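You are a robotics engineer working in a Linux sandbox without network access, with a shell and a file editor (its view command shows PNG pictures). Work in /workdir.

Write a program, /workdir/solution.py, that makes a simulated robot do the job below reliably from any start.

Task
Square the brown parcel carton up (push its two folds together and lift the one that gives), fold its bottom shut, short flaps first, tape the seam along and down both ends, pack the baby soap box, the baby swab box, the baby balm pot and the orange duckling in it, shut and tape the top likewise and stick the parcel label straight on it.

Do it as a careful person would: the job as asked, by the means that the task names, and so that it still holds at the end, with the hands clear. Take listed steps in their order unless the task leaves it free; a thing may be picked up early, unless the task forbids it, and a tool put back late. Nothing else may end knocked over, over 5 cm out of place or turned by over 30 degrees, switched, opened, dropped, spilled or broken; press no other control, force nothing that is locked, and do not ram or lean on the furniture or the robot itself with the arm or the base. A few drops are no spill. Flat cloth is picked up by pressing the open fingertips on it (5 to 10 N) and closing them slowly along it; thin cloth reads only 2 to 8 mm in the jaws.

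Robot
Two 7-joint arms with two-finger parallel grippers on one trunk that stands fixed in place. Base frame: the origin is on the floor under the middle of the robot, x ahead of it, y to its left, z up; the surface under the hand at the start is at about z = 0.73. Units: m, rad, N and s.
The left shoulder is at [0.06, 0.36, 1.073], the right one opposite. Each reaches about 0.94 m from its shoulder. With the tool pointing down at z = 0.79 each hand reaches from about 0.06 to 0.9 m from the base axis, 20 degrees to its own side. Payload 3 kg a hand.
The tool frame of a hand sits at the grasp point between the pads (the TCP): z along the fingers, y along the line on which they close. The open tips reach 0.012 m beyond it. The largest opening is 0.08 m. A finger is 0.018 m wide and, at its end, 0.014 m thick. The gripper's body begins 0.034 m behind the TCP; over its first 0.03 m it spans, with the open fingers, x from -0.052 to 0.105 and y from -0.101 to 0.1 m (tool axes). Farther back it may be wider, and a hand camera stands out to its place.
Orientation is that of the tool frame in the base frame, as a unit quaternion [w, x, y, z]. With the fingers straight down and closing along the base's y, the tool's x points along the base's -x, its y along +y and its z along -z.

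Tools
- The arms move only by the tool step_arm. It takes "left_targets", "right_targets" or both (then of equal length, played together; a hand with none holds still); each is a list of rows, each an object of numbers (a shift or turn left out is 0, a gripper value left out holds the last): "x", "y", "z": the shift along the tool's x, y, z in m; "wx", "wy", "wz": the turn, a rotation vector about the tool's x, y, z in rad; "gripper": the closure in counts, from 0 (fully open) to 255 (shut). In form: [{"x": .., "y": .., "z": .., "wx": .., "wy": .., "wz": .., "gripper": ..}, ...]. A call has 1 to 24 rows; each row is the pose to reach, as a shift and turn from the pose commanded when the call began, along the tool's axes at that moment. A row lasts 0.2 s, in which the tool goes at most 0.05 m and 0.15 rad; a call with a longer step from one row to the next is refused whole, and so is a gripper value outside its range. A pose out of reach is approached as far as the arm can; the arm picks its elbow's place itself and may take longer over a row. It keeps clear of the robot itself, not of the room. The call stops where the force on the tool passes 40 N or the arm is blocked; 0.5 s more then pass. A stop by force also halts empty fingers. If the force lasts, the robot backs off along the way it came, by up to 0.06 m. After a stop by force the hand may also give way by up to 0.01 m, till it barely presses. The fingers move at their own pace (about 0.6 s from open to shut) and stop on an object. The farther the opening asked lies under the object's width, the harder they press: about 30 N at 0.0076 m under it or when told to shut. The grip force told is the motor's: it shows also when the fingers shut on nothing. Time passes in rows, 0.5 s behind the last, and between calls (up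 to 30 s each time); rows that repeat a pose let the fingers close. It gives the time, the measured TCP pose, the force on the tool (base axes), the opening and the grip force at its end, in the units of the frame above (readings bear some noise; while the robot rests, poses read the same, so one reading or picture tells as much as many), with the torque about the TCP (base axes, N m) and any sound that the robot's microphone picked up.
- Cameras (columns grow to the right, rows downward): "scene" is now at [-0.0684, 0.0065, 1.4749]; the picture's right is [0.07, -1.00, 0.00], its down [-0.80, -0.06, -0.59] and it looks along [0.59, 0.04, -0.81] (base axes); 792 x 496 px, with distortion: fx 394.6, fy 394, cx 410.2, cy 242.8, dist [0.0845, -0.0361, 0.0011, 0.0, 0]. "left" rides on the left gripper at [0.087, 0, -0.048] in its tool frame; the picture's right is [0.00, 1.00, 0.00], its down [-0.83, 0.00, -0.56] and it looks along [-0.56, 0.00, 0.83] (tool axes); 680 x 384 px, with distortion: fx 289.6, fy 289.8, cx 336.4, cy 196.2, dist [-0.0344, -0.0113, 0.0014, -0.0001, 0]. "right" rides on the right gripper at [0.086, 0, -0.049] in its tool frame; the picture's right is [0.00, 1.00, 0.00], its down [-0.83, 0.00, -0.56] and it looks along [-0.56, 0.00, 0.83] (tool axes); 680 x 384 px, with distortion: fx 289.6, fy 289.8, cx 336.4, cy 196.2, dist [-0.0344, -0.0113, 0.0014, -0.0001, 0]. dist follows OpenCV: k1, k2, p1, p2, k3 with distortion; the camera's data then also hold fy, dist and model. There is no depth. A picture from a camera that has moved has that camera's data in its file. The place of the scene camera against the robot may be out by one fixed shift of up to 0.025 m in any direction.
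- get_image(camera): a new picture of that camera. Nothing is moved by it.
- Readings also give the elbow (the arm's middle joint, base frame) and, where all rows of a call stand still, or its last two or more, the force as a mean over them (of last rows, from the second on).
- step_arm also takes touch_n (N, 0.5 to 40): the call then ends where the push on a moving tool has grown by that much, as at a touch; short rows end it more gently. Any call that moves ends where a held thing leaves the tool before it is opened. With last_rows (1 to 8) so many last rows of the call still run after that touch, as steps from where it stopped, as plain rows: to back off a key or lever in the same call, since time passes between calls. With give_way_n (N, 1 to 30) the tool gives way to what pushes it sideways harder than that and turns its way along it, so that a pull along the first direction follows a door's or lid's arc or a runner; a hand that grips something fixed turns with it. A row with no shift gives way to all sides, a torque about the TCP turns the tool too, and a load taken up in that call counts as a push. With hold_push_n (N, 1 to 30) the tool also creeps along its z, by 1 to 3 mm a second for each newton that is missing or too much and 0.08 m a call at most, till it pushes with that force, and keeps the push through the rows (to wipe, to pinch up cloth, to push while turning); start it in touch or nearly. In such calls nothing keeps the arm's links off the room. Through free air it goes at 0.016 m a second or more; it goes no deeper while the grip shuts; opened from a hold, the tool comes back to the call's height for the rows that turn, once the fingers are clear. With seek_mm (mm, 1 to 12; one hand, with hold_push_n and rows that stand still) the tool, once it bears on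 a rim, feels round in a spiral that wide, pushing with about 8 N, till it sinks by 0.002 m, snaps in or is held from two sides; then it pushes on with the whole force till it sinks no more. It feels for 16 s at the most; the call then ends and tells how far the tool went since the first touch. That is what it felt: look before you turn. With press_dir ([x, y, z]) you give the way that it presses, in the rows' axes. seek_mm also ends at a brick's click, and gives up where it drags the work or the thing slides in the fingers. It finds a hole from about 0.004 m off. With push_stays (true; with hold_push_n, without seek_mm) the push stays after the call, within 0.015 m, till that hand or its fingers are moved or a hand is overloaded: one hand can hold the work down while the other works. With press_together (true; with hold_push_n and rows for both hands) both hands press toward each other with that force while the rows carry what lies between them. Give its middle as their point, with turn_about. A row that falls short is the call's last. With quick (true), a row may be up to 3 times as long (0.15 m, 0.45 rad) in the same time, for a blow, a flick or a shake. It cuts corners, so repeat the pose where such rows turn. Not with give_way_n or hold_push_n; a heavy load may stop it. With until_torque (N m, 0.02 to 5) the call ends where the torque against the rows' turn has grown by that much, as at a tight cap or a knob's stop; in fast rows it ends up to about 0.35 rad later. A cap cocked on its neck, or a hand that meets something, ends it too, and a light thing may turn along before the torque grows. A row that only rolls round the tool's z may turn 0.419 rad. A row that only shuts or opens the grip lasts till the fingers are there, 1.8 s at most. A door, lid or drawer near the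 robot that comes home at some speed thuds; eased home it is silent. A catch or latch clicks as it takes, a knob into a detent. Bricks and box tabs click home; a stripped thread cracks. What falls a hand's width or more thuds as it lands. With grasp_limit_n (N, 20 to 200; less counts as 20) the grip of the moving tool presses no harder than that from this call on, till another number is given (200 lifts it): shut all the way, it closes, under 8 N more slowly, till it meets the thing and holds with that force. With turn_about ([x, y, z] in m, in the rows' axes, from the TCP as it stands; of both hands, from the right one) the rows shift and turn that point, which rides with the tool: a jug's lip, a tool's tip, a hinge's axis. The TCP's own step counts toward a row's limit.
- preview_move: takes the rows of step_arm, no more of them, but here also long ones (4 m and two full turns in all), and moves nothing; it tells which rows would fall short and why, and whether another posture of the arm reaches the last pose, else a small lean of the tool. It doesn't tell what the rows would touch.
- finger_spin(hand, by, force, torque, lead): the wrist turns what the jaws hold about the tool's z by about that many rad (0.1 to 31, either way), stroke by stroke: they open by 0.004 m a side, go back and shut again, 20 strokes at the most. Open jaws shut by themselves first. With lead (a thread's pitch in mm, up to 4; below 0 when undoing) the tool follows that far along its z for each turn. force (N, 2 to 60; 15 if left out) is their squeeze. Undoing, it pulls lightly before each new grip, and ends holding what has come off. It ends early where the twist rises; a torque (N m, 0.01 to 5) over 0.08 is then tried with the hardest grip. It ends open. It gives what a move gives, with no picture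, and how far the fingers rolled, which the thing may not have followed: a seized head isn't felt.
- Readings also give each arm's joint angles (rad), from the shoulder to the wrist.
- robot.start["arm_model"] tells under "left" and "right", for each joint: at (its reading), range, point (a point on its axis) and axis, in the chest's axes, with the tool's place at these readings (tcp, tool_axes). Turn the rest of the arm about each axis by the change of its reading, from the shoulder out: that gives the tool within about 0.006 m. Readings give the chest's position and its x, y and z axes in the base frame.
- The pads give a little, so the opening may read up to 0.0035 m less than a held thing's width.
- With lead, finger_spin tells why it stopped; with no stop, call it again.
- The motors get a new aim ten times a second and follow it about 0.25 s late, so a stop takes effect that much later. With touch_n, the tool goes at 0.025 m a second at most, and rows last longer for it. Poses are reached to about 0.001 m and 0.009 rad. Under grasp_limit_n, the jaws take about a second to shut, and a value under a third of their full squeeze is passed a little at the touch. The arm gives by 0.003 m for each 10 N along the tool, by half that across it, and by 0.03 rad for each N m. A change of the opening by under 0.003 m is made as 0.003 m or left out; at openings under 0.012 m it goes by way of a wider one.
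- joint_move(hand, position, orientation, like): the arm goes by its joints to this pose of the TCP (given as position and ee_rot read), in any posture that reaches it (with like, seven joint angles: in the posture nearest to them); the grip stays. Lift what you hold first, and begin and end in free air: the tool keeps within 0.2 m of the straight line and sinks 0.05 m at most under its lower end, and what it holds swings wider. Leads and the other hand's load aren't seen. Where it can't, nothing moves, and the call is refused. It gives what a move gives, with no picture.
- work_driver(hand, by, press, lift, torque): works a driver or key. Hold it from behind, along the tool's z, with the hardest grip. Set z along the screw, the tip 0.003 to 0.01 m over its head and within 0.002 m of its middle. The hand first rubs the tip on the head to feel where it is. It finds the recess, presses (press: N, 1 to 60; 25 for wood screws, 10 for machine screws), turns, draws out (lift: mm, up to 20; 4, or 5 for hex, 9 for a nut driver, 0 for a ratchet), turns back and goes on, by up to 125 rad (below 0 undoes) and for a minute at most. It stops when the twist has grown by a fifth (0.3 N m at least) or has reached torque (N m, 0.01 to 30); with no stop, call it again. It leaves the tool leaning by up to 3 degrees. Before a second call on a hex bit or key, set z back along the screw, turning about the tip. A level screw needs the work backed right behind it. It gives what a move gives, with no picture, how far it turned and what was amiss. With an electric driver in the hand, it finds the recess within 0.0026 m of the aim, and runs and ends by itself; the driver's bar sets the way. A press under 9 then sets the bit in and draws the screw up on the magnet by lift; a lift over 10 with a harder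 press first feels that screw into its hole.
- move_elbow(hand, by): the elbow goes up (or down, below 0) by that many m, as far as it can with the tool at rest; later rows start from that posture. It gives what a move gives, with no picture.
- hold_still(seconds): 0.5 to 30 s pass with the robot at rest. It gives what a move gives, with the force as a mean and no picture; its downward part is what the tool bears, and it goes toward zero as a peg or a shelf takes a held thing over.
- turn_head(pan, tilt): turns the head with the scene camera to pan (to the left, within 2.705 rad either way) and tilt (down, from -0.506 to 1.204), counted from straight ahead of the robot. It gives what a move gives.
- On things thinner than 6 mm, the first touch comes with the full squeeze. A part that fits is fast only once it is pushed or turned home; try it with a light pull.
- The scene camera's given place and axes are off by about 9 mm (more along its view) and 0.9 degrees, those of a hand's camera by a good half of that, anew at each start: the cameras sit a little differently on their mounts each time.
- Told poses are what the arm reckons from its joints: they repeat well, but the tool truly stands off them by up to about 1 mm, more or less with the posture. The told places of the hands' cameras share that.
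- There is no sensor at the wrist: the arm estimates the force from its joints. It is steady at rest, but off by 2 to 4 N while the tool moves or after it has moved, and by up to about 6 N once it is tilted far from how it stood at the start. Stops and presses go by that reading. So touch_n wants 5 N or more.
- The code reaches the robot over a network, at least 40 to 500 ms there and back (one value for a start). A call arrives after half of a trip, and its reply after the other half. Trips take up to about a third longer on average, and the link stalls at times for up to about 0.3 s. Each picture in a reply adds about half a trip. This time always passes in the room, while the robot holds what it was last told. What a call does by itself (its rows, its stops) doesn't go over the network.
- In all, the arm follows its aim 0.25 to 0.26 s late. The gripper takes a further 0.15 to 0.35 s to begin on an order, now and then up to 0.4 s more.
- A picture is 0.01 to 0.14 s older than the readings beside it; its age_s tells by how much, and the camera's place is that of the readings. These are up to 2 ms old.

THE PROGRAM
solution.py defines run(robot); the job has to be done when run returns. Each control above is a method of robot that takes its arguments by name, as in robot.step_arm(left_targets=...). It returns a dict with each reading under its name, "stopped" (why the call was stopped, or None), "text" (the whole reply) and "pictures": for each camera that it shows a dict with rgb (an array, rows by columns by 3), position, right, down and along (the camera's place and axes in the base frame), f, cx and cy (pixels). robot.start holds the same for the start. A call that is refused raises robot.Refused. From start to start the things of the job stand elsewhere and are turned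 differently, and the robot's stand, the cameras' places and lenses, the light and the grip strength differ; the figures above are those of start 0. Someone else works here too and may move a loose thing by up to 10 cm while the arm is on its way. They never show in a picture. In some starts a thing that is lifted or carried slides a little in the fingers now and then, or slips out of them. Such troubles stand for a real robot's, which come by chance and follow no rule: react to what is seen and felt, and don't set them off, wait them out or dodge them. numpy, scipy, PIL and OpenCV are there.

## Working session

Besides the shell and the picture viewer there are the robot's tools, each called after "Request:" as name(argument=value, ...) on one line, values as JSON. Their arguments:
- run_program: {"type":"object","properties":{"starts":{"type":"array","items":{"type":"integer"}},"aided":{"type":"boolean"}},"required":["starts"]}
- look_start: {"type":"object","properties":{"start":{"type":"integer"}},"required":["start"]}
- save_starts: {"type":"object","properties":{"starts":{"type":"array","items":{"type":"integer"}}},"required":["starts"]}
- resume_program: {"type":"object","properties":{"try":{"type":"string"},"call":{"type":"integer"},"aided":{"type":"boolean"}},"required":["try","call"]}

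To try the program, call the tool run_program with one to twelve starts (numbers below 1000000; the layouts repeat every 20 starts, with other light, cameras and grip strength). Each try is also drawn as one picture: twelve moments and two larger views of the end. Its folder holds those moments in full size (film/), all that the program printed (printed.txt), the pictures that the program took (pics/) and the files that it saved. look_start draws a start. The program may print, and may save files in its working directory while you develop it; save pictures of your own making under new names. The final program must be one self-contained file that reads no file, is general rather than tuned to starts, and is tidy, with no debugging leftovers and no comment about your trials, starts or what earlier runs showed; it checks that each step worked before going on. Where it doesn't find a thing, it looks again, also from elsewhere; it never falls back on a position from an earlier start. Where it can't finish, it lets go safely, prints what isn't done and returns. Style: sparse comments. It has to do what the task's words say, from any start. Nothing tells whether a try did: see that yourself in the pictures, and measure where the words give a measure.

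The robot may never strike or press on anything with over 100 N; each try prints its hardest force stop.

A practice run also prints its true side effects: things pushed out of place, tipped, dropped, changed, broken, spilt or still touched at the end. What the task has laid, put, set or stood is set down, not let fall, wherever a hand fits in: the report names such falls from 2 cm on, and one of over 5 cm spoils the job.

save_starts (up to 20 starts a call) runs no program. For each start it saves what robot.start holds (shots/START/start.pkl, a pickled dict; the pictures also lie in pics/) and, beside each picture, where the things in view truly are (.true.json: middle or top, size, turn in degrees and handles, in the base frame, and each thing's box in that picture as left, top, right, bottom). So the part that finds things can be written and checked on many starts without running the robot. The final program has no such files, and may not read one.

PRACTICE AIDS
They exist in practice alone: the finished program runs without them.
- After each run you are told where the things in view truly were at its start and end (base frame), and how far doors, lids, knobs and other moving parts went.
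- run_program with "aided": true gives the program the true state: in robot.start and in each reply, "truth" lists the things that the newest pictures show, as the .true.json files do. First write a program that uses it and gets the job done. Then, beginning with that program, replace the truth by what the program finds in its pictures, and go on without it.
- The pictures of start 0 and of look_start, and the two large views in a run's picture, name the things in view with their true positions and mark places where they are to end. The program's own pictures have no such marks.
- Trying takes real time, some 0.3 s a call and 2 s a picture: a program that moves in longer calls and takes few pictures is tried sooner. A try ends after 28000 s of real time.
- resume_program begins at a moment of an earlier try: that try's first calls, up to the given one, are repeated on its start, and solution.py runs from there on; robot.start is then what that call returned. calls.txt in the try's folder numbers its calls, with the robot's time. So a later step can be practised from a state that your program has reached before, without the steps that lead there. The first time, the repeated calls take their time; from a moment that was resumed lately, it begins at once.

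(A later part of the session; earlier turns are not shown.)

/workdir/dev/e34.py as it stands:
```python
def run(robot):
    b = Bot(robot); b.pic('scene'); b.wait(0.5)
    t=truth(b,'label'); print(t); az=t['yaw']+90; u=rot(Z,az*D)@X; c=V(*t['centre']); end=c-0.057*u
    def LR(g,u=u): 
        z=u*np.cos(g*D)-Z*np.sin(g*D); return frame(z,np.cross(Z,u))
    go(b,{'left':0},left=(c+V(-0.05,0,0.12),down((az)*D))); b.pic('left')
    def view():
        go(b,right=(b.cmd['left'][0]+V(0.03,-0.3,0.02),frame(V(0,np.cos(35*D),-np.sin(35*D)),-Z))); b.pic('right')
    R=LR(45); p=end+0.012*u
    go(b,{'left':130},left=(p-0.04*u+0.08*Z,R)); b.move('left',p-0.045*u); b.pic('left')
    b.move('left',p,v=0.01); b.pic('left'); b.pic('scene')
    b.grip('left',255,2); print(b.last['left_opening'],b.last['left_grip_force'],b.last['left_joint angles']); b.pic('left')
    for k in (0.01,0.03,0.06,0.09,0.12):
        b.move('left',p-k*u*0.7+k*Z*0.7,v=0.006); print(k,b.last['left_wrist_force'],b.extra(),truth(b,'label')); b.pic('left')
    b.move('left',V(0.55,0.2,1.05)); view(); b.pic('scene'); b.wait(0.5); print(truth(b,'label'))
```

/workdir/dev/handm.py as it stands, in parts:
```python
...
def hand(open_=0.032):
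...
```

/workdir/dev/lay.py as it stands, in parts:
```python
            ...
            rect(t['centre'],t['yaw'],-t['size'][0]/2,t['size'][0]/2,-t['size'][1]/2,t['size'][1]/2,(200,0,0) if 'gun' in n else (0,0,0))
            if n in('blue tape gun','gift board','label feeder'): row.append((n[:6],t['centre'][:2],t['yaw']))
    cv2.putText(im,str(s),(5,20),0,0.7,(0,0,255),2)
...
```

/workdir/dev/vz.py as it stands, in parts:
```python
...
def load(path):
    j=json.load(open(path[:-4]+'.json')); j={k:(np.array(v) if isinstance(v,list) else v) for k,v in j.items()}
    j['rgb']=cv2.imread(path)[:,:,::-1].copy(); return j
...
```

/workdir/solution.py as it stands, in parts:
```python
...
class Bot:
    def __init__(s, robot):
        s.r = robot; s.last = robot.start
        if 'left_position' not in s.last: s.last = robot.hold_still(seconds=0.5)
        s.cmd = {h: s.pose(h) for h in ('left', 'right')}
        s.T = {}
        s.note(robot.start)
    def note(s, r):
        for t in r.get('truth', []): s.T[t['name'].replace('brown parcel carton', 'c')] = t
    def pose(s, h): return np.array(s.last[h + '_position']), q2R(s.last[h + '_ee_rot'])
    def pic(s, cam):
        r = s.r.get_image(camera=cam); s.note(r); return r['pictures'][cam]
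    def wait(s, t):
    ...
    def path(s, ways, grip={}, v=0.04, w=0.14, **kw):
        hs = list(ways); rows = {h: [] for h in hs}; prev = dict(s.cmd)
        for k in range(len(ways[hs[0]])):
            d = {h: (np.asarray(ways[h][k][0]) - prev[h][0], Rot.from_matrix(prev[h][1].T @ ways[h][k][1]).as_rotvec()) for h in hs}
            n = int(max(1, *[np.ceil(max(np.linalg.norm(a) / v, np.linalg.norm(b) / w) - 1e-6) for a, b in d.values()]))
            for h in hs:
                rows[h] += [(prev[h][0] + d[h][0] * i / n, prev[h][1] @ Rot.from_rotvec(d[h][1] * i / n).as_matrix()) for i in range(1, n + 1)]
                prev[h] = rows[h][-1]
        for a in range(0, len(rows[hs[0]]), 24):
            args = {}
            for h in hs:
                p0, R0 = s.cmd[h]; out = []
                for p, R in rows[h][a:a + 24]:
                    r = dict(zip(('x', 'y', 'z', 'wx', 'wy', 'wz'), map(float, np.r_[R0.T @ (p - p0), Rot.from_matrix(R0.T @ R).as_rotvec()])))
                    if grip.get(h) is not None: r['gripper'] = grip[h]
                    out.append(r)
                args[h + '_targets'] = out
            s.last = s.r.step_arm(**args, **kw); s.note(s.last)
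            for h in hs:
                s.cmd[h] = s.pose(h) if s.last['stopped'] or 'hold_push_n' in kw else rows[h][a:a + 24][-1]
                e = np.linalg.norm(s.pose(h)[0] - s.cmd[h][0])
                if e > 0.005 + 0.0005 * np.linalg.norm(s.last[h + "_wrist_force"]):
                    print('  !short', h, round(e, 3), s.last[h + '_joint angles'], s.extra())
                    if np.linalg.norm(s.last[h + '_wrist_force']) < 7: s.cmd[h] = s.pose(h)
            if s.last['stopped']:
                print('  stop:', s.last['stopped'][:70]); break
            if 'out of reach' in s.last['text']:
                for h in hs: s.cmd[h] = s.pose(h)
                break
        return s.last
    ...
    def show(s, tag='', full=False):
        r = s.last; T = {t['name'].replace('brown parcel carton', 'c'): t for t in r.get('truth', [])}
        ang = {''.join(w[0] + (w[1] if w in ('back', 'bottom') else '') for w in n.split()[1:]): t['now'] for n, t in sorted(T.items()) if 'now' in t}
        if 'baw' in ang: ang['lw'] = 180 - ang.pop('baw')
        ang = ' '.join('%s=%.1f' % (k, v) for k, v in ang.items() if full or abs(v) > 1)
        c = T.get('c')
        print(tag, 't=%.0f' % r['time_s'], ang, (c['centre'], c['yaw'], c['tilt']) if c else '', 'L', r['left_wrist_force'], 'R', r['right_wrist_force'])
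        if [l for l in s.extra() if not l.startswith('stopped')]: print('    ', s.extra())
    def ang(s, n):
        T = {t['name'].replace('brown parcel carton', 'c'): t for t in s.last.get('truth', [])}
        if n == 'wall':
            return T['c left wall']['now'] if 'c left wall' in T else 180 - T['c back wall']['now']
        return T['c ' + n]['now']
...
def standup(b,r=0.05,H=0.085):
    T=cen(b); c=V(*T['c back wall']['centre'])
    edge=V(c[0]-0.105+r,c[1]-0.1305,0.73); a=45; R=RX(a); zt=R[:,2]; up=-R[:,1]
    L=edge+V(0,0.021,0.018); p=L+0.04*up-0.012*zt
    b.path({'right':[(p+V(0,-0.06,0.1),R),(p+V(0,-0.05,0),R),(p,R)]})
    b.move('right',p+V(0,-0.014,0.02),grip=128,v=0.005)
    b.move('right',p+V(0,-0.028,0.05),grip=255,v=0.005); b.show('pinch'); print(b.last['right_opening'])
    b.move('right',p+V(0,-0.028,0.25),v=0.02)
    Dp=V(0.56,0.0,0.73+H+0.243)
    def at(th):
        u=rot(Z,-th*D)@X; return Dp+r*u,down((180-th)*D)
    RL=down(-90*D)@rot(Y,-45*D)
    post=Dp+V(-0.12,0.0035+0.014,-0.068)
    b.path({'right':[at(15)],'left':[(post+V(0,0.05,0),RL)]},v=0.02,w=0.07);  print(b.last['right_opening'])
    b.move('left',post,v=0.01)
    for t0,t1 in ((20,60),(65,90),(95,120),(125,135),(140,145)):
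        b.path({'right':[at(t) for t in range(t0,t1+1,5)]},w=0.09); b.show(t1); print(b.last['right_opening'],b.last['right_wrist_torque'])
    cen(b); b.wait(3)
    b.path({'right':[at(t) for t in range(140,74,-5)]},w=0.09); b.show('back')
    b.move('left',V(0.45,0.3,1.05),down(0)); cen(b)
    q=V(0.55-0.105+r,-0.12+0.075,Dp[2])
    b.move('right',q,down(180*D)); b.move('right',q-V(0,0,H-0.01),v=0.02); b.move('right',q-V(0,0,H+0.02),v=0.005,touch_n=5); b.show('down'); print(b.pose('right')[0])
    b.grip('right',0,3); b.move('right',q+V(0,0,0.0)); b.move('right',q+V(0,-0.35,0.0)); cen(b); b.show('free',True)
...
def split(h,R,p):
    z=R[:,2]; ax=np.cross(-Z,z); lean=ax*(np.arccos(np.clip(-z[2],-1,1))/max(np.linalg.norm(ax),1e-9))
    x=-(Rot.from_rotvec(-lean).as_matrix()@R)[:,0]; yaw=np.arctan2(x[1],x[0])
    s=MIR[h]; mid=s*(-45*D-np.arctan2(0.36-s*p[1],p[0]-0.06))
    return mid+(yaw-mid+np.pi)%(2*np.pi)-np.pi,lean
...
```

```bash
cd /workdir; df -h . /tmp | tail -2; python3 - <<'EOF'
import json,glob
zs=set()
for f in glob.glob('shots/*/pics/*.true.json'):
    d=json.load(open(f))
    for t in (d if isinstance(d,list) else d['things']):
        if 'centre' in t: zs.add((t['name'],t['centre'][2],tuple(t.get('size',()))))
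for z in sorted(zs): print(z)
EOF
mkdir -p src; cat > src/a_core.py <<'EOF'
"""Set up a flat carton, tape it, pack four gifts, tape it shut and label it."""
import itertools

import cv2
import numpy as np
from scipy import ndimage
from scipy.optimize import least_squares
from scipy.spatial.transform import Rotation

X, Y, Z = np.eye(3)
SIDE = {'left': 1, 'right': -1}
OPEN, SHUT = 0, 255
TABLE = 0.73
TIP = 0.012                     # fingertips beyond the TCP
CLEAR = 1.08                    # TCP height at which a hand passes over everything


class Setback(Exception):
    """A step did not go as planned."""


def vec(*a):
    return np.array(a, float)


def unit(v):
    return v / np.linalg.norm(v)


def sin(deg):
    return np.sin(np.radians(deg))


def cos(deg):
    return np.cos(np.radians(deg))


def bearing(v):
    return np.degrees(np.arctan2(v[1], v[0]))


def wrap(deg, about=0.0, period=360.0):
    return about + (deg - about + period / 2) % period - period / 2


def rot(axis, deg):
    return Rotation.from_rotvec(unit(axis) * np.radians(deg)).as_matrix()


def frame(z, x):
    z = unit(z)
    x = unit(x - z * (x @ z))
    return np.column_stack([x, np.cross(z, x), z])


def down(yaw, tilt=0.0):
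    """Fingers down, the camera on the side opposite to yaw; tilt raises the camera."""
    return rot(Z, yaw) @ np.diag([-1.0, 1, -1]) @ rot(Y, tilt)


def by_tips(point, R):
    return point - TIP * R[:, 2], R


def shifted(pose, by):
    return pose[0] + by, pose[1]


def at_height(pose, z):
    return vec(pose[0][0], pose[0][1], z), pose[1]


def counts(opening):
    return int(np.clip(255 * (1 - opening / 0.08), OPEN, SHUT))


def yaw_and_lean(R):
    axis = np.cross(-Z, R[:, 2])
    lean = axis * np.arccos(np.clip(-R[2, 2], -1, 1)) / max(np.linalg.norm(axis), 1e-9)
    return bearing(-(Rotation.from_rotvec(-lean).as_matrix() @ R)[:, 0]), lean


class Arms:
    """Moves in the base frame. A pose is (position, rotation matrix)."""

    def __init__(self, robot):
        self.robot = robot
        self.now = robot.start
        self.aim = {h: self.pose(h) for h in SIDE}
        self.heard = ''

    def pose(self, hand):
        w, x, y, z = self.now[hand + '_ee_rot']
        return vec(*self.now[hand + '_position']), Rotation.from_quat([x, y, z, w]).as_matrix()

    def force(self, hand):
        return vec(*self.now[hand + '_wrist_force'])

    def opening(self, hand):
        return self.now[hand + '_opening']

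    def note(self, reply):
        self.now = reply
        self.heard += ''.join(line for line in reply['text'].split('\n') if line.startswith('heard'))

    def wait(self, seconds=0.5):
        self.note(self.robot.hold_still(seconds=seconds))

    def grip(self, hand, value, limit=200):
        self.note(self.robot.step_arm(**{hand + '_targets': [{'gripper': value}] * 2}, grasp_limit_n=limit))
        return self.opening(hand)

    def move(self, ways, speed=0.2, spin=35, grip=None, **options):
        """Take each hand through its poses (m/s, deg/s). True if a touch ended the move."""
        ways = {h: w if isinstance(w, list) else [w] for h, w in ways.items()}
        rows = {h: [] for h in ways}
        last = dict(self.aim)
        for poses in zip(*ways.values()):
            steps = {h: (p - last[h][0], Rotation.from_matrix(last[h][1].T @ R).as_rotvec())
                     for h, (p, R) in zip(ways, poses)}
            seconds = max(max(np.linalg.norm(d) / speed, np.linalg.norm(r) / np.radians(spin))
                          for d, r in steps.values())
            n = max(1, int(np.ceil(seconds / 0.2 - 1e-6)))
            for h, (d, r) in steps.items():
                p, R = last[h]
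                rows[h] += [(p + d * i / n, R @ Rotation.from_rotvec(r * i / n).as_matrix()) for i in range(1, n + 1)]
                last[h] = rows[h][-1]
        for first in range(0, len(next(iter(rows.values()))), 24):
            part = {h: r[first:first + 24] for h, r in rows.items()}
            targets = {h + '_targets': [self.row(h, pose, grip) for pose in r] for h, r in part.items()}
            self.note(self.robot.step_arm(**targets, **options))
            short = 'out of reach' in self.now['text']
            for h in ways:
                self.aim[h] = self.pose(h) if short or self.now['stopped'] else part[h][-1]
            if short:
                raise Setback(next(line for line in self.now['text'].split('\n') if 'out of reach' in line))
            if self.now['stopped']:
                if 'touch_n' in options and 'as was asked' in self.now['stopped']:
                    return True
                raise Setback(self.now['stopped'])
        return False

    def row(self, hand, pose, grip):
        p, R = self.aim[hand]
        step = np.r_[R.T @ (pose[0] - p), Rotation.from_matrix(R.T @ pose[1]).as_rotvec()]
        row = dict(zip(('x', 'y', 'z', 'wx', 'wy', 'wz'), map(float, step)))
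        value = grip.get(hand) if isinstance(grip, dict) else grip
        return row if value is None else dict(row, gripper=value)

    def swing(self, hand, pose, yaw=None):
        """Poses that lead to pose without winding the wrist past its stops."""
        (p0, R0), (p1, R1) = self.aim[hand], pose
        (y0, lean0), (y1, lean1) = yaw_and_lean(R0), yaw_and_lean(R1)
        s = SIDE[hand]
        y0 = wrap(y0, self.azimuth(hand, p0) + s * np.degrees(self.now[hand + '_joint angles'][6]))
        y1 = wrap(y1, self.azimuth(hand, p1) - s * 45 if yaw is None else yaw)
        return [(p0 + (p1 - p0) * f, Rotation.from_rotvec(lean0 + (lean1 - lean0) * f).as_matrix()
                 @ down(y0 + (y1 - y0) * f)) for f in np.linspace(0, 1, 7)[1:]]

    @staticmethod
    def azimuth(hand, p):
        return bearing(p - vec(0.06, 0.36 * SIDE[hand], 0))

    def travel(self, goals, height=CLEAR, grip=None, **options):
        """Up to height, across, and down onto the goals."""
        rise = {h: at_height(self.aim[h], max(height, self.aim[h][0][2])) for h in goals}
        if any(self.aim[h][0][2] < height - 0.002 for h in goals):
            self.move(rise, **options)
        self.move({h: self.swing(h, at_height(g, max(height, g[0][2]))) + [g] for h, g in goals.items()},
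                  grip=grip, **options)

    def fly(self, hand, pose, like):
        """Go by the joints, through free air, into the posture nearest to like."""
        x, y, z, w = map(float, Rotation.from_matrix(pose[1]).as_quat())
        try:
            self.note(self.robot.joint_move(hand=hand, position=[float(c) for c in pose[0]],
                                            orientation=[w, x, y, z], like=list(like)))
        except self.robot.Refused as refusal:
            raise Setback(str(refusal))
        self.aim[hand] = self.pose(hand) if self.now['stopped'] else pose
        if self.now['stopped']:
            raise Setback(self.now['stopped'])

    def rest(self, *hands, grip=OPEN):
        """Lift the hands away to the sides, into an easy posture."""
        hands = hands or tuple(SIDE)
        goals = {h: (vec(0.42, 0.5 if h == 'left' else -0.62, 1.12), down(0)) for h in hands}
        self.travel(goals, grip=grip)
        for h in hands:
            if abs(self.now[h + '_joint angles'][2]) > 0.3:
                self.fly(h, goals[h], (-0.45, -0.3, 0, 2.35, 0, 1.1, -0.45))

EOF
cat > src/c_job.py <<'EOF'

# The gun's frame: origin on the roller's axis, x from the handle to the roller, z up as it lies.
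GUN_GRIP = vec(-0.181, 0.033, 0)
GUN_SAG = 19                    # it pivots in the fingers till its handle meets the hand


def gun_grasp(roller, R, sag=GUN_SAG):
    return roller + R @ GUN_GRIP, R @ down(0, -sag)


class Job:
    def __init__(self, robot):
        self.arms = Arms(robot)
        self.eyes = Eyes(self.arms)
        self.move, self.travel = self.arms.move, self.arms.travel

    def plan(self):
        """Choose where to work: clear of the table's edge, the gifts and the leaflet."""
        self.arms.rest()
        self.edge, gifts_y = self.eyes.survey()
        self.spot = vec(np.clip(self.edge + 0.2, 0.455, 0.51), min(-0.17, gifts_y - 0.21), 0)
        self.gun_home = None

    # The tape gun

    def take_gun(self):
        roller, yaw = self.eyes.gun()
        grasp = gun_grasp(roller, rot(Z, yaw), 8)
        self.travel({'right': shifted(grasp, 0.06 * Z)}, height=0.9, grip=70)
        self.move({'right': grasp}, speed=0.06)
        if abs(self.arms.grip('right', SHUT) - 0.022) > 0.004:
            raise Setback('the gun is not in the hand')
        self.move({'right': shifted(grasp, 0.1 * Z)}, speed=0.08)
        self.gun_home = self.gun_home or (roller, yaw)

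    def put_gun(self, roller, yaw):
        grasp = gun_grasp(roller, rot(Z, yaw))
        self.move({'right': shifted(grasp, 0.08 * Z)}, speed=0.12, spin=25)
        self.move({'right': shifted(grasp, 0.002 * Z)}, speed=0.05)
        self.arms.grip('right', 70)
        self.move({'right': shifted(grasp, 0.15 * Z)})

    def gun_park(self):
        x = max(0.6, self.edge + 0.33)
        return vec(x, min(self.spot[1] - 0.5, self.gun_home[0][1]), TABLE + 0.029), 0

    def clear_gun(self):
        self.take_gun()
        self.put_gun(*self.gun_park())

    # Squaring up

    def fetch_flat(self):
        """Slide the flat carton in front of the hands, fingertips on both rows of flaps."""
        flat = self.eyes.flat()
        start, end = flat.fold + 0.2 * flat.u, vec(max(0.28, self.edge) + 0.2, self.spot[1], 0)

        def touch(point, yaw, lift=0.0):
            return {h: by_tips(point + rot(Z, yaw) @ vec(0, 0.105 * s, TABLE + 0.0045 + lift), down(yaw - 90 * s, -4))
                    for h, s in SIDE.items()}

        self.travel(touch(start, flat.yaw, 0.03), height=0.95, grip=60)
        self.move(touch(start, flat.yaw), speed=0.03)
        aside = vec(start[0], end[1], 0) * 0.3 + end * 0.7
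        self.move(together(touch(aside, flat.yaw * 0.6), touch(end, 0)), speed=0.05, spin=15)
        self.move(touch(end, 0, 0.1))

    def break_flat(self):
        """Push the two folds together and lift the far one."""
        flat = self.eyes.flat()
        u, n = flat.u, np.cross(Z, flat.u)
        stop, lifter = down(flat.yaw), rot(n, 14) @ down(flat.yaw + 90)

        def near(gap, lift=0.0):
            return by_tips(flat.fold + 0.02 * n - (0.009 + gap) * u + (TABLE + 0.0012 + lift) * Z, stop)

        def far(angle, gap, lift=0.0):
            pad = flat.fold + (0.21 + 0.15 * cos(angle) + gap) * u - 0.02 * n
            pad += (TABLE + 0.0046 + 0.15 * (sin(angle) - sin(2)) + lift) * Z
            return by_tips(pad + 0.04 * lifter[:, 1], lifter)

        self.travel({'left': near(0.015, 0.03), 'right': far(2, 0.015, 0.03)}, height=0.95,
                    grip={'left': SHUT, 'right': OPEN})
        self.move({'left': [near(0.015), near(0.002)], 'right': [far(2, 0.015), far(2, 0.002)]}, speed=0.05)
        self.move({'left': near(-0.007), 'right': far(2, -0.007)}, speed=0.015)
        self.move({'right': [far(a, -0.007) for a in (6, 10, 15)]}, speed=0.02)
        self.eyes.log('15')
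        self.move({'left': near(-0.003), 'right': far(30, -0.003)}, speed=0.03)
        self.move({'right': [far(a, -0.003) for a in (35, 40, 45, 50)]}, speed=0.05)
        self.eyes.log('50')
        self.move({'right': [far(a, 0) for a in (40, 30, 20)] + [far(15, 0.02), far(15, 0.025, 0.12)]}, speed=0.05)
        self.move({'left': [near(0.02), near(0.02, 0.16)]}, speed=0.1)

    def square_up(self):
        """Lift the carton by a bottom flap and bend it well past square against the left hand."""
        flat = self.eyes.flat()
        if flat.angle < 15:
            raise Setback('the carton is still flat')
        u, n = flat.u, np.cross(Z, flat.u)
        R = rot(u, 45) @ down(flat.yaw + 180)
        edge = flat.fold + (0.15 * cos(flat.angle) + 0.05) * u - 0.1305 * n
        under = edge + 0.021 * n + (TABLE + 0.018) * Z - 0.04 * R[:, 1] - TIP * R[:, 2]
        self.travel({'right': (under - 0.06 * n + 0.03 * Z, R)}, height=0.95, grip=OPEN)
        self.move({'right': [(under - 0.05 * n, R), (under, R)]}, speed=0.08)
        self.move({'right': (under - 0.014 * n + 0.02 * Z, R)}, speed=0.025, grip=128)
        self.move({'right': (under - 0.028 * n + 0.05 * Z, R)}, speed=0.025, grip=SHUT)
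        self.move({'right': (under - 0.028 * n + 0.25 * Z, R)}, speed=0.1)
        self.eyes.log('lifted')
        crease = self.spot + vec(0.02, 0.105, TABLE + 0.328)

        def held(angle):
            return crease + 0.05 * rot(Z, -angle) @ X, down(180 - angle)

        post = crease + vec(-0.12, 0.0175, -0.068), down(-90, -45)
        self.travel({'left': shifted(post, 0.1 * Y)}, grip=SHUT)
        self.move({'right': held(15)}, speed=0.1, spin=20)
        self.check_pinch('right')
        self.move({'left': post}, speed=0.06)
        self.move({'right': [held(a) for a in range(20, 141, 10)]}, spin=25)
        self.eyes.log('over')
        self.move({'right': [held(a) for a in range(130, 79, -10)]}, spin=25)
        self.move({'left': shifted(post, vec(0, 0.15, 0.05))})
        self.check_pinch('right')
        stand = self.spot + vec(0.076, 0.055, TABLE + 0.243), down(90)
        self.move({'right': [at_height(stand, crease[2]), shifted(stand, 0.02 * Z)]}, speed=0.1)
        self.move({'right': shifted(stand, 0.001 * Z)}, speed=0.02)
        self.eyes.log('stand')
        self.arms.grip('right', 100)
        self.move({'right': at_height(stand, CLEAR)})

    def check_pinch(self, hand):
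        if not 0.002 < self.arms.opening(hand) < 0.007:
            raise Setback('the flap is not in the fingers')

    # Flaps

    def fold_shorts(self):
        """Crease both short flaps inward at once, so that the pushes cancel."""
        box = self.eyes.box()

        def push(angle, up=0.0, out=0.0):
            poses = {}
            for h, s in SIDE.items():
                e = s * box.toward(Y)[0]
                R = frame(-Z * cos(22) - e * sin(22), box.toward(-X)[1])
                touch = box.rim + e * (0.1065 - 0.048 * sin(angle) + 0.002 * cos(angle) + out)
                touch += Z * (-0.004 + 0.048 * cos(angle) + 0.002 * sin(angle) + up)
                poses[h] = by_tips(touch + 0.052 * R[:, 1] * np.sign(R[:, 1] @ e), R)
            return poses

        self.travel(push(0, 0.03, 0.02), grip=OPEN)
        self.move(push(0, 0, 0.012), speed=0.1)
        self.move(together(*[push(a) for a in (0, 15, 30, 45, 60, 75, 90, 100, 106)]), speed=0.04)
        self.eyes.log('shorts')
        self.move(together(push(90), push(60), push(40, 0.01), push(0, 0.09, 0.08)), speed=0.1)

    def fold_longs(self):
        """The left hand keeps the short flaps down while the right rolls one long flap in and pushes the other."""
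        box = self.eyes.box()
        if min(box.shorts) < 45:
            raise Setback('a short flap still stands')
        u, n = box.toward(Y)[0], box.toward(X)[1]
        yaw = bearing(u) - 90
        near, far = box.long(-n), box.long(n)

        def hold(z, across=-0.006, tilt=12):
            return by_tips(box.rim + across * n + z * Z, down(yaw, tilt))

        def roll(angle, back=0.0):
            radial = n * sin(angle) + Z * cos(angle)
            return (box.rim - 0.0765 * n - (0.096 + back) * u + 0.058 * radial,
                    frame(u * cos(8) - radial * sin(8), radial))

        def push(angle, out=0.0, back=0.0):
            tips = box.rim + n * (0.076 - 0.06 * sin(angle) + (0.016 + out) * cos(angle)) - (0.085 + back) * u
            tips += Z * (0.06 * cos(angle) + (0.006 + out) * sin(angle))
            return by_tips(tips, frame(u * cos(20) - Z * sin(20), Z))

        self.arms.travel({'right': (vec(*roll(near, 0.12)[0][:2], CLEAR), down(yaw - 70))}, grip=150)
        self.arms.fly('right', at_height(roll(near, 0.1), CLEAR), (-0.4, -0.2, 0, 2.6, 1.2, 1.5, 0.2))
        self.travel({'left': hold(0.05)}, grip=OPEN)
        self.move({'left': hold(-0.006)}, speed=0.04)
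        self.move({'right': [roll(near, 0.1), roll(near, 0.03)]})
        self.move({'right': roll(near)}, speed=0.05)
        self.arms.grip('right', SHUT)
        self.check_pinch('right')
        self.move({'right': [roll(a) for a in np.linspace(near, 50, 10)[1:]]}, spin=17)
        self.move({'left': [hold(0.04, 0.008), hold(0.09, 0.015)]}, speed=0.1)
        self.move({'right': [roll(a) for a in (55, 60, 65, 70)]}, spin=17)
        self.eyes.log('rolled')
        self.move({'left': [hold(0.06, -0.036, 0), hold(0.018, -0.036, 0)]}, speed=0.07)
        self.arms.grip('right', 225)
        self.move({'right': roll(70, 0.04)}, speed=0.05)
        self.move({'left': hold(-0.005, -0.033, 0)}, speed=0.025)
        self.move({'right': [roll(70, 0.06), push(far, 0.015, 0.06), push(far, 0.012)]}, grip=SHUT)
        self.move({'right': [push(a) for a in np.linspace(far, 90, 12)]}, speed=0.04)
        self.eyes.log('pushed')
        self.move({'left': hold(0.1, -0.05, 0), 'right': push(40, 0.015)}, speed=0.08)
        self.move({'right': [push(40, 0.015, 0.08), shifted(push(40, 0.015, 0.12), 0.12 * Z)]})

    def spread_longs(self):
        """Bend both long flaps outward, so that a hand fits in."""
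        box = self.eyes.box()

        def push(angle, up=0.0, inward=0.0):
            poses = {}
            for h, s in SIDE.items():
                n = s * box.toward(Y)[1]
                R = frame(-n * sin(30) - Z * cos(30), n)
                off = 0.002 + inward
                touch = box.rim + n * (0.0765 + 0.058 * sin(angle) - off * cos(angle))
                poses[h] = by_tips(touch + Z * (0.058 * cos(angle) + off * sin(angle) + up) - 0.009 * R[:, 0], R)
            return poses

        self.travel(push(0, 0.05, 0.016), height=1.0, grip=SHUT)
        self.move(together(push(0, 0, 0.016), push(10, 0, 0.006), *[push(a) for a in (25, 40, 55, 70, 82)]), speed=0.05)
        self.move(together(push(55), push(35, 0, 0.005), push(20, 0.08)), speed=0.1)

    # Turning the carton

    @staticmethod
    def clamp(point, axis, half, pitch, roll=0.0):
        """Open fingertips on two opposite walls."""
        poses = {}
        for h, s in SIDE.items():
            n = s * rot(Z, axis) @ X
            up = rot(s * n, roll) @ Z
            R = frame(-n * cos(pitch) - up * sin(pitch), n * sin(pitch) - up * cos(pitch))
            poses[h] = point + n * (half + TIP * cos(pitch) + 0.009 * abs(sin(pitch))), R
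        return poses

    def turn(self, yaw, ends):
        """Turn the carton on the spot between the hands, by its end walls or its long walls."""
        box = self.eyes.box()
        half, pitch = (0.109, 78) if ends else (0.0785, 65)
        offset = 0 if ends else 90
        axis0, axis1 = wrap(box.yaw + offset, 90, 180), wrap(yaw + offset, 90, 180)
        start = box.rim - 0.022 * Z
        goal = vec(self.spot[0], self.spot[1], start[2])
        axes = np.column_stack([rot(Z, a)[:2, 0] for a in (axis0, axis1)])
        first = np.linalg.lstsq(np.r_[axes, 0.15 * np.eye(2)], np.r_[(goal - start)[:2], 0, 0], rcond=None)[0]
        middle = start + first[0] * rot(Z, axis0) @ X
        end = middle + first[1] * rot(Z, axis1) @ X
        self.travel(self.clamp(start + 0.04 * Z, axis0, half + 0.025, pitch), grip=OPEN)
        self.move(self.clamp(start, axis0, half + 0.012, pitch), speed=0.1)
        self.move(self.clamp(start, axis0, half, pitch), speed=0.025)
        self.move(together(*[self.clamp(middle, a, half, pitch) for a in np.linspace(axis0, axis1, 10)],
                           self.clamp(end, axis1, half, pitch)), speed=0.05, spin=18)
        self.eyes.log('turned')
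        self.move(together(self.clamp(end, axis1, half + 0.025, pitch),
                           self.clamp(end + 0.08 * Z, axis1, half + 0.035, pitch)), speed=0.1)

    def flip(self):
        """Clamp the long walls and roll the carton over onto its taped bottom."""
        box = self.eyes.box()
        start = vec(box.rim[0], box.rim[1], TABLE + 0.102)
        axis = wrap(box.yaw + 90, 90, 180)
        air, end = vec(self.spot[0], self.spot[1], TABLE + 0.19), vec(self.spot[0], self.spot[1], TABLE + 0.0875)
        squeeze = 0.0785 - 0.0065
        above = self.clamp(vec(start[0], start[1], 1.06), axis, 0.14, 12)
        self.travel(self.clamp(vec(start[0], start[1], CLEAR), axis, 0.16, 70), grip=OPEN)
        self.arms.fly('left', above['left'], (0.3, 0.2, 0.2, 2.4, 2.1, 1.3, -2.9))
        self.arms.fly('right', above['right'], (-0.3, 0.1, 0, 2.5, 1.2, 1.6, -2.9))
        self.move(together(self.clamp(start + 0.08 * Z, axis, 0.1, 12), self.clamp(start, axis, 0.092, 12)))
        self.move(self.clamp(start, axis, squeeze, 12), speed=0.015)
        self.eyes.log('clamp')
        self.move(together(self.clamp(start + 0.03 * Z, axis, squeeze, 12), self.clamp(air, 90, squeeze, 12)), speed=0.07)
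        self.move(together(*[self.clamp(air, 90, squeeze, 12 - 24 * a / 180, a) for a in range(15, 181, 15)]), spin=28)
        self.eyes.log('over')
        self.move(self.clamp(end + 0.015 * Z, 90, squeeze, -12, 180), speed=0.08)
        self.move(self.clamp(end, 90, squeeze, -12, 180), speed=0.015)
        self.eyes.log('down')
        self.move(together(self.clamp(end + 0.002 * Z, 90, 0.1, -12, 180), self.clamp(end + 0.2 * Z, 90, 0.13, -12, 180)),
                  speed=0.1)
        self.move(together(*[self.clamp(end + 0.2 * Z, 90, 0.14, 60 - 72 * a / 180, a) for a in range(150, -1, -30)]))

    def turn_open(self):
        """Lead the open carton by a short flap till it lies across the robot."""
        box = self.eyes.box()
        yaw0 = wrap(box.yaw, 45, 180)

        def pinch(rim, yaw, up=0.0):
            return rim - 0.1065 * rot(Z, yaw) @ X + (0.052 + up) * Z, down(yaw + 90)

        goal = vec(self.spot[0], self.spot[1], box.rim[2])
        self.travel({'right': pinch(box.rim, yaw0, 0.04)}, height=1.0, grip=110)
        self.move({'right': pinch(box.rim, yaw0)}, speed=0.08)
        self.arms.grip('right', SHUT)
        self.check_pinch('right')
        self.move({'right': [pinch(box.rim + (goal - box.rim) * f, yaw0 + (90 - yaw0) * f, 0.001)
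                             for f in np.linspace(0, 1, 10)]}, speed=0.05, spin=20)
        self.arms.grip('right', 110)
        self.move({'right': pinch(goal, 90, 0.1)})

    # Tape

    def tape(self):
        """Up the far end, along the seam and down the near end, the left hand holding the flaps."""
        box = self.eyes.box()
        if min(box.longs) < 30:
            raise Setback('a long flap still stands')
        u = box.toward(X)[0]
        n, top = np.cross(Z, u), box.rim + 0.002 * Z

        def hold(z):
            return by_tips(top - 0.075 * u + z * Z, down(bearing(u)))

        def side_hold(z):
            return by_tips(top + 0.062 * n + (z + 0.005) * Z, frame(-n * sin(30) - Z * cos(30), n))

        def gun(x, z, lean, aside=0.0):
            handle = Z * cos(lean) - u * sin(lean)
            return gun_grasp(top + x * u + z * Z - aside * n, np.column_stack([-handle, np.cross(n, handle), -n]))

        self.travel({'left': hold(0.06)}, grip=50)
        self.move({'left': hold(-0.008)}, speed=0.04)
        self.eyes.log('held')
        self.take_gun()
        self.move({'right': [gun(0.05, 0.02, 0, 0.25), gun(0.15, 0.02, -5, 0.1), gun(0.14, -0.02, -10)]}, speed=0.15, spin=28)
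        self.move({'right': gun(0.13, -0.048, -18)}, speed=0.08)
        self.eyes.log('start')
        self.move({'right': gun(0.108, -0.048, -18)}, speed=0.025)
        self.eyes.log('wall')
        self.move({'right': [gun(*w) for w in ((0.108, -0.006, -18), (0.110, 0.004, -15), (0.109, 0.011, -10),
                                               (0.104, 0.013, 5), (0.096, 0.013, 15), (0.08, 0.013, 18))]},
                  speed=0.025, spin=25)
        self.eyes.log('corner')
        self.move({'left': hold(0.02)}, speed=0.04)
        self.move({'left': [shifted(hold(0.07), 0.1 * n), side_hold(0.06), side_hold(0.008)]}, grip=OPEN)
        self.move({'left': side_hold(-0.008)}, speed=0.025)
        for x in (0.05, 0, -0.05, -0.1):
            self.move({'right': gun(x, 0.012, 15)}, speed=0.03)
            self.eyes.log('top')
        for w in ((-0.108, 0.011, 18), (-0.114, 0.010, 20), (-0.120, 0.008, 25), (-0.131, 0.001, 35), (-0.132, -0.018, 55),
                  (-0.122, -0.018, 55), (-0.119, -0.028, 55), (-0.118, -0.054, 55), (-0.13, -0.054, 55), (-0.145, -0.05, 45),
                  (-0.155, -0.04, 30), (-0.16, 0, 15), (-0.17, 0.04, 10)):
            self.move({'right': gun(*w)}, speed=0.02, spin=17)
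            self.eyes.log(str(w))
        self.move({'left': side_hold(0.02)}, speed=0.03)
        self.move({'left': shifted(side_hold(0.15), 0.15 * n)})
        self.move({'right': gun(-0.05, 0.06, 10, 0.25)}, speed=0.15)

    # Packing

    def pack(self, gift):
        found = self.eyes.gift(gift)
        box = self.eyes.box()
        n = box.toward(X)[1] * gift.side
        yaw = wrap(found.yaw + gift.turn, self.arms.azimuth('left', found.place) - 45, 180)
        R = down(yaw, gift.tilt)
        offset = -gift.inset * down(yaw)[:, 0] + (gift.height - gift.depth) * Z
        grasp = found.place + offset, R
        self.travel({'left': shifted(grasp, 0.035 * Z)}, height=1.0, grip=OPEN)
        if self.move({'left': grasp}, speed=0.025, touch_n=7):
            raise Setback('the fingers met the ' + gift.name)
        width = self.arms.grip('left', SHUT, limit=20)
        if abs(width - gift.width) > 0.006:
            raise Setback('the %s is not in the hand' % gift.name)
        R = down(bearing(n) + 180, gift.tilt)
        place = vec(box.rim[0], box.rim[1], TABLE + gift.base + gift.height - gift.depth) + (gift.across - gift.inset) * n, R
        inner = shifted(place, -0.008 * n)
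        self.travel({'left': at_height(inner, 0.95)}, height=1.0, speed=0.15)
        self.eyes.log('above')
        self.move({'left': [shifted(inner, 0.03 * Z), shifted(place, 0.015 * Z), shifted(place, 0.002 * Z)]}, speed=0.04)
        self.eyes.log('placed')
        self.arms.grip('left', counts(width + 0.012))
        self.move({'left': [shifted(place, 0.02 * Z), at_height(inner, 0.97)]}, speed=0.08)

    # The label

    def label(self):
        box = self.eyes.box()
        end, heading = self.eyes.label()

        def pinch(point, u, pitch):
            return point, frame(u * cos(pitch) - Z * sin(pitch), np.cross(Z, u))

        u = rot(Z, heading) @ X
        grasp = pinch(end + 0.008 * u + 0.002 * Z, u, 45)
        self.travel({'left': shifted(grasp, -0.045 * u)}, height=0.98, grip=150)
        self.move({'left': grasp}, speed=0.05)
        self.arms.grip('left', SHUT)
        self.eyes.log('label')
        self.move({'left': shifted(grasp, 0.085 * (Z - u))}, speed=0.03)
        u = box.toward(-X)[0]
        middle = box.rim + 0.002 * Z + 0.03 * box.toward(-X)[1]

        def lay(x, z, pitch=55):
            return pinch(middle + x * u + z * Z, u, pitch)

        def press(x, z, across=0.0):
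            return by_tips(middle + x * u + across * np.cross(Z, u) + (z + 0.0015) * Z, down(bearing(u) + 180, -12))

        self.travel({'left': lay(-0.005, 0.11, 45)}, height=1.0)
        self.move({'left': [lay(-0.005, 0.08, 45), lay(-0.012, 0.07, 45), lay(-0.025, 0.05, 48), lay(-0.035, 0.035, 52),
                            lay(-0.042, 0.022)]}, speed=0.025)
        self.travel({'right': shifted(press(0.045, 0.04), 0.03 * u)}, height=0.98, grip=counts(0.03))
        self.move({'right': [press(0.045, 0.01), press(0.045, -0.003)]}, speed=0.04)
        self.eyes.log('pressed')
        self.arms.grip('left', 200)
        self.move({'left': [lay(-0.055, 0.024), lay(-0.09, 0.04), lay(-0.11, 0.07)]}, speed=0.02)
        self.eyes.log('peeled')
        self.arms.rest('left')
        self.move({'right': [press(x, z) for x in np.linspace(0.045, -0.045, 6) for z in (0.006, -0.003, 0.006)]}, speed=0.03)
        self.arms.rest('right')


def together(*steps):
    return {h: [step[h] for step in steps] for h in steps[0]}


class Gift:
    def __init__(self, name, width, height, turn, depth, tilt, side, across, inset, base):
        self.__dict__.update(locals())


GIFTS = (Gift('baby soap box', 0.052, 0.032, 0, 0.002, 28, -1, 0.028, 0.004, 0.004),
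         Gift('baby swab box', 0.074, 0.042, 90, 0.002, 30, 1, 0.044, 0.008, 0.008),
         Gift('baby balm pot', 0.051, 0.040, 0, 0.004, 24, -1, 0.026, 0.0, 0.036),
         Gift('orange duckling', 0.040, 0.047, 0, 0.024, 28, 1, 0.040, 0.002, 0.050))
EOF
cat > src/aid.py <<'EOF'

import json
from types import SimpleNamespace as NS
np.set_printoptions(precision=4, suppress=True, linewidth=200)

class Box:
    def __init__(self, rim, yaw, angle, shorts, longs):
        self.rim, self.yaw, self.angle, self.shorts, self.longs = rim, yaw, angle, shorts, longs
    def toward(self, d):
        Q = rot(Z, self.yaw)
        return [a if a @ d >= 0 else -a for a in (Q[:, 0], Q[:, 1])]
    def long(self, n):
        return self.longs[int(rot(Z, self.yaw)[:, 1] @ n > 0)]

def truth_box(T):
    c = T.get('c')
    ang = next((T[k]['now'] if k != 'c back wall' else 180 - T[k]['now'] for k in ('c left wall', 'c right wall', 'c back wall') if k in T), None)
    up = c['centre'][2] < 0.82
    Q = rot(Z, c['yaw']); u = Q[:, 0]; n = Q[:, 1]
    d = n * sin(ang) + u * cos(ang) if not up else -n * sin(ang) + u * cos(ang)
    return c, ang, up, u, n

class Eyes:
    def __init__(self, arms):
        self.arms = arms; self.T = {}; self.n = 0
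    def take(self, r):
        T = {t['name'].replace('brown parcel carton', 'c'): t for t in r.get('truth', [])}
        self.T.update(T); return T
    def pic(self, cam, tag=''):
        r = self.arms.robot.get_image(camera=cam); T = self.take(r)
        with open('truth.jsonl', 'a') as f:
            f.write(json.dumps(dict(cam=cam, tag=tag, T=T, pos=[float(x) for x in r['pictures'][cam]['position']], tool={h: [self.arms.now[h + '_position'], self.arms.now[h + '_ee_rot'], self.arms.now[h + '_joint angles'], self.arms.now[h + '_opening']] for h in SIDE})) + '\n')
        return T
    def log(self, tag):
        a = self.arms; r = a.now
        T = {t['name'].replace('brown parcel carton', 'c'): t for t in r.get('truth', [])}
        ang = {''.join(w[0] + (w[1] if w in ('back', 'bottom') else '') for w in n.split()[1:]): t['now'] for n, t in sorted(T.items()) if 'now' in t}
        ang = ' '.join('%s=%.0f' % (k, v) for k, v in ang.items() if abs(v) > 2.5)
        c = T.get('c'); i = T.get('c inside')
        print(' ', tag, ang, (c['yaw'], c['tilt']) if c else '', i['top'] if i else '', 'L', r['left_wrist_force'], r['left_opening'], 'R', r['right_wrist_force'], r['right_opening'], a.heard,
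              [l for l in r['text'].split('\n') if 'leant' in l] or '')
        a.heard = ''
    def over(self, hand, point, height=0.27, yaw=None, tilt=22, tag=''):
        yaw = -90 * SIDE[hand] * 0.5 if yaw is None else yaw
        R = down(yaw, tilt)
        along = R @ unit(vec(-0.56, 0, 0.83))
        eye = point - along * height / -along[2]
        other = 'left' if hand == 'right' else 'right'
        if np.linalg.norm((self.arms.aim[other][0] - point)[:2]) < 0.3 and tag != 'gun': self.arms.rest(other)
        self.arms.travel({hand: (eye - R @ vec(0.087, 0, -0.048), R)}, height=min(CLEAR, eye[2] - 0.05), grip=OPEN)
        return self.pic(hand, tag)
    def survey(self):
        self.pic('scene', 'survey')
        for h, y in (('left', 0.2), ('right', -0.35)):
            self.over(h, vec(0.55, y, TABLE), 0.4, 0, tag='survey')
        T = self.T; xs = []; ys = []
        for n in ('gift board', 'blue tape gun'):
            t = T[n]; Q = rot(Z, t['yaw'])
            P = [vec(*t['centre']) + Q @ vec(a * t['size'][0] / 2, b * t['size'][1] / 2, 0) for a in (1, -1) for b in (1, -1)]
            xs.append(min(p[0] for p in P))
            if n == 'gift board': y = min(p[1] for p in P)
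        print('edge', min(xs) - 0.03, 'gifts', y)
        return min(xs) - 0.03, y
    def gun(self):
        if 'blue tape gun' not in self.T: self.T['blue tape gun'] = dict(centre=[0.47, -0.65, 0.759])
        c = vec(*self.T['blue tape gun']['centre'])
        if c[2] > 0.765: c = vec(0.47, -0.65, 0.759)
        self.over('right', c, 0.25, 0, tag='gun')
        t = self.T['blue tape gun']; print('  gun', t['centre'], t['yaw'], t['tilt'])
        return vec(*t['centre']) + rot(Z, t['yaw']) @ vec(0.141, -0.05, 0), t['yaw']
    def flat(self):
        self.arms.rest('left')
        self.pic('scene', 'flat')
        c = self.T.get('c') or self.T.get('c left wall')
        self.over('right', vec(c['centre'][0] + 0.07, c['centre'][1], TABLE), 0.33, 45, tag='flat')
        T = self.T; c = T['c']; u = rot(Z, c['yaw']) @ X
        ang = T['c left wall']['now'] if 'c left wall' in T else 180 - T['c back wall']['now']
        print('  flat', c['centre'], c['yaw'], c['tilt'], ang)
        return NS(fold=vec(c['centre'][0], c['centre'][1], 0) - 0.105 * u, u=u, yaw=c['yaw'], angle=ang)
    def box(self):
        i = self.T.get('c inside'); c = self.T.get('c')
        up = c is not None and 0.76 < c['centre'][2] < 0.82 and c['tilt'] > 80
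        up = getattr(self, 'up', False)
        H = TABLE + (0.1135 if up else 0.1865)
        p = getattr(self, 'spot')
        self.T = {k: v for k, v in self.T.items() if not k.startswith('c')}
        self.over('left', vec(p[0], p[1], H), 0.27, tag='box'); self.pic('scene', 'box')
        T = self.T
        if 'c' not in T or 'c inside' not in T:
            self.arms.rest(); self.pic('scene', 'box')
        c = T['c']; i = T['c inside']
        ang = next((T[k]['now'] if k != 'c back wall' else 180 - T[k]['now'] for k in ('c left wall', 'c right wall', 'c back wall') if k in T), 88)
        e = 'top' if up else 'bottom'
        g = lambda s, d: T.get('c %s %s flap' % (s, e), {}).get('now', d)
        u = rot(Z, c['yaw']) @ X; n = rot(Z, c['yaw']) @ Y
        rim = vec(i['top'][0], i['top'][1], H) + 0.075 * cos(ang) * u
        longs = [g('front', g('back', 0)), g('back', g('front', 0))]
        if (vec(*c['centre']) - rim) @ n > 0: longs = longs[::-1]
        b = Box(rim, c['yaw'], ang, [g('left', 90), g('right', 90)], longs)
        print('  box', rim, c['yaw'], c['tilt'], 'wall', ang, b.shorts, b.longs, {k: (v['centre'], v['tilt']) for k, v in T.items() if k[:4] in ('baby', 'oran') and abs(v['centre'][1] - rim[1]) < 0.1})
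        return b
    def gift(self, gift):
        t = self.T.get(gift.name) or dict(centre=[0.45, 0.2])
        self.over('left', vec(t['centre'][0], t['centre'][1], TABLE + 0.04), 0.25, tag='gift')
        t = self.T[gift.name]
        return NS(place=vec(t['centre'][0], t['centre'][1], t['centre'][2] - gift.height / 2), yaw=t['yaw'] if 'pot' not in gift.name else -90)
    def label(self):
        t = self.T.get('parcel label') or dict(centre=[0.68, 0.17])
        self.over('left', vec(t['centre'][0] - 0.03, t['centre'][1], TABLE + 0.075), 0.2, tilt=5, yaw=-20, tag='label')
        t = self.T['parcel label']
        return vec(*t['centre']) - 0.057 * rot(Z, t['yaw'] + 90) @ X, t['yaw'] + 90
EOF
cat > src/d_run.py <<'EOF'

def run(robot):
    if 'left_position' not in robot.start: robot.start = robot.hold_still(seconds=0.5)
    job = Job(robot)
    def upright(): job.eyes.up = True
    steps = [('plan', job.plan), ('gun', job.clear_gun), ('fetch', job.fetch_flat), ('break', job.break_flat), ('square', job.square_up),
             ('shorts', job.fold_shorts), ('longs', job.fold_longs), ('turn', lambda: job.turn(38, True)), ('tape', job.tape),
             ('park', lambda: job.put_gun(*job.gun_park())), ('turn0', lambda: job.turn(0, False)), ('flip', job.flip), ('up', upright), ('spread', job.spread_longs),
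             ('open', job.turn_open)] + [(g.name, lambda g=g: job.pack(g)) for g in GIFTS] + [
             ('shorts2', job.fold_shorts), ('longs2', job.fold_longs), ('turn2', lambda: job.turn(38, True)), ('tape2', job.tape),
             ('home', lambda: job.put_gun(*job.gun_home)), ('label', job.label), ('end', job.eyes.box)]
    names = [n for n, _ in steps]
    if FIRST != 'plan':
        job.edge, job.spot, job.gun_home = STATE; job.eyes.up = names.index(FIRST) > names.index('up')
    calls = [0]
    for m in ('step_arm', 'joint_move', 'hold_still', 'get_image', 'turn_head', 'move_elbow'):
        def w(f):
            def g(**k):
                calls[0] += 1; return f(**k)
            return g
        setattr(robot, m, w(getattr(robot, m)))
    for name, step in steps[names.index(FIRST):names.index(LAST) + 1]:
        print('==', name, 'call', calls[0], 't=%.0f' % job.arms.now['time_s'])
        job.eyes.spot = getattr(job, 'spot', None)
        try: step()
        except Setback as e:
            print('SETBACK', name, e, job.arms.now['left_joint angles'], job.arms.now['right_joint angles'], job.arms.pose('left')[0], job.arms.pose('right')[0]); job.eyes.log('x'); break
        if name == 'gun': print('STATE', (job.edge, job.spot, job.gun_home))
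EOF
cat > mk.sh <<'EOF'
#!/bin/bash
# mk.sh FIRST LAST [STATE]
cd /workdir/src
{ cat a_core.py aid.py c_job.py; echo "FIRST='$1'; LAST='$2'; array=np.array; STATE=${3:-None}"; cat d_run.py; } > ../solution.py
python3 -m py_compile ../solution.py
EOF
chmod +x mk.sh; ./mk.sh plan end
```

```text
/dev/vda        252G  1.9G   80G   3% /
/dev/vda        252G  1.9G   80G   3% /
('baby balm pot', 0.758, (0.051, 0.051, 0.04))
('baby soap box', 0.754, (0.08, 0.052, 0.032))
('baby swab box', 0.759, (0.074, 0.048, 0.042))
('blue tape gun', 0.759, (0.307, 0.125, 0.058))
('brown parcel carton', 0.732, (0.21, 0.111, 0.004))
('brown parcel carton back bottom flap', 0.741, ())
('brown parcel carton back top flap', 0.741, ())
('brown parcel carton back wall', 0.741, ())
('brown parcel carton front bottom flap', 0.732, ())
('brown parcel carton front top flap', 0.732, ())
('brown parcel carton left bottom flap', 0.738, ())
('brown parcel carton left top flap', 0.738, ())
('brown parcel carton left wall', 0.738, ())
('brown parcel carton right top flap', 0.734, ())
('gift board', 0.734, (0.19, 0.21, 0.008))
('label feeder', 0.767, (0.12, 0.118, 0.075))
('orange duckling', 0.761, (0.051, 0.04, 0.047))
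('parcel label', 0.805, (0.076, 0.114, 0.0))
('parcel leaflet', 0.863, (0.42, 0.193, 0.265))
```

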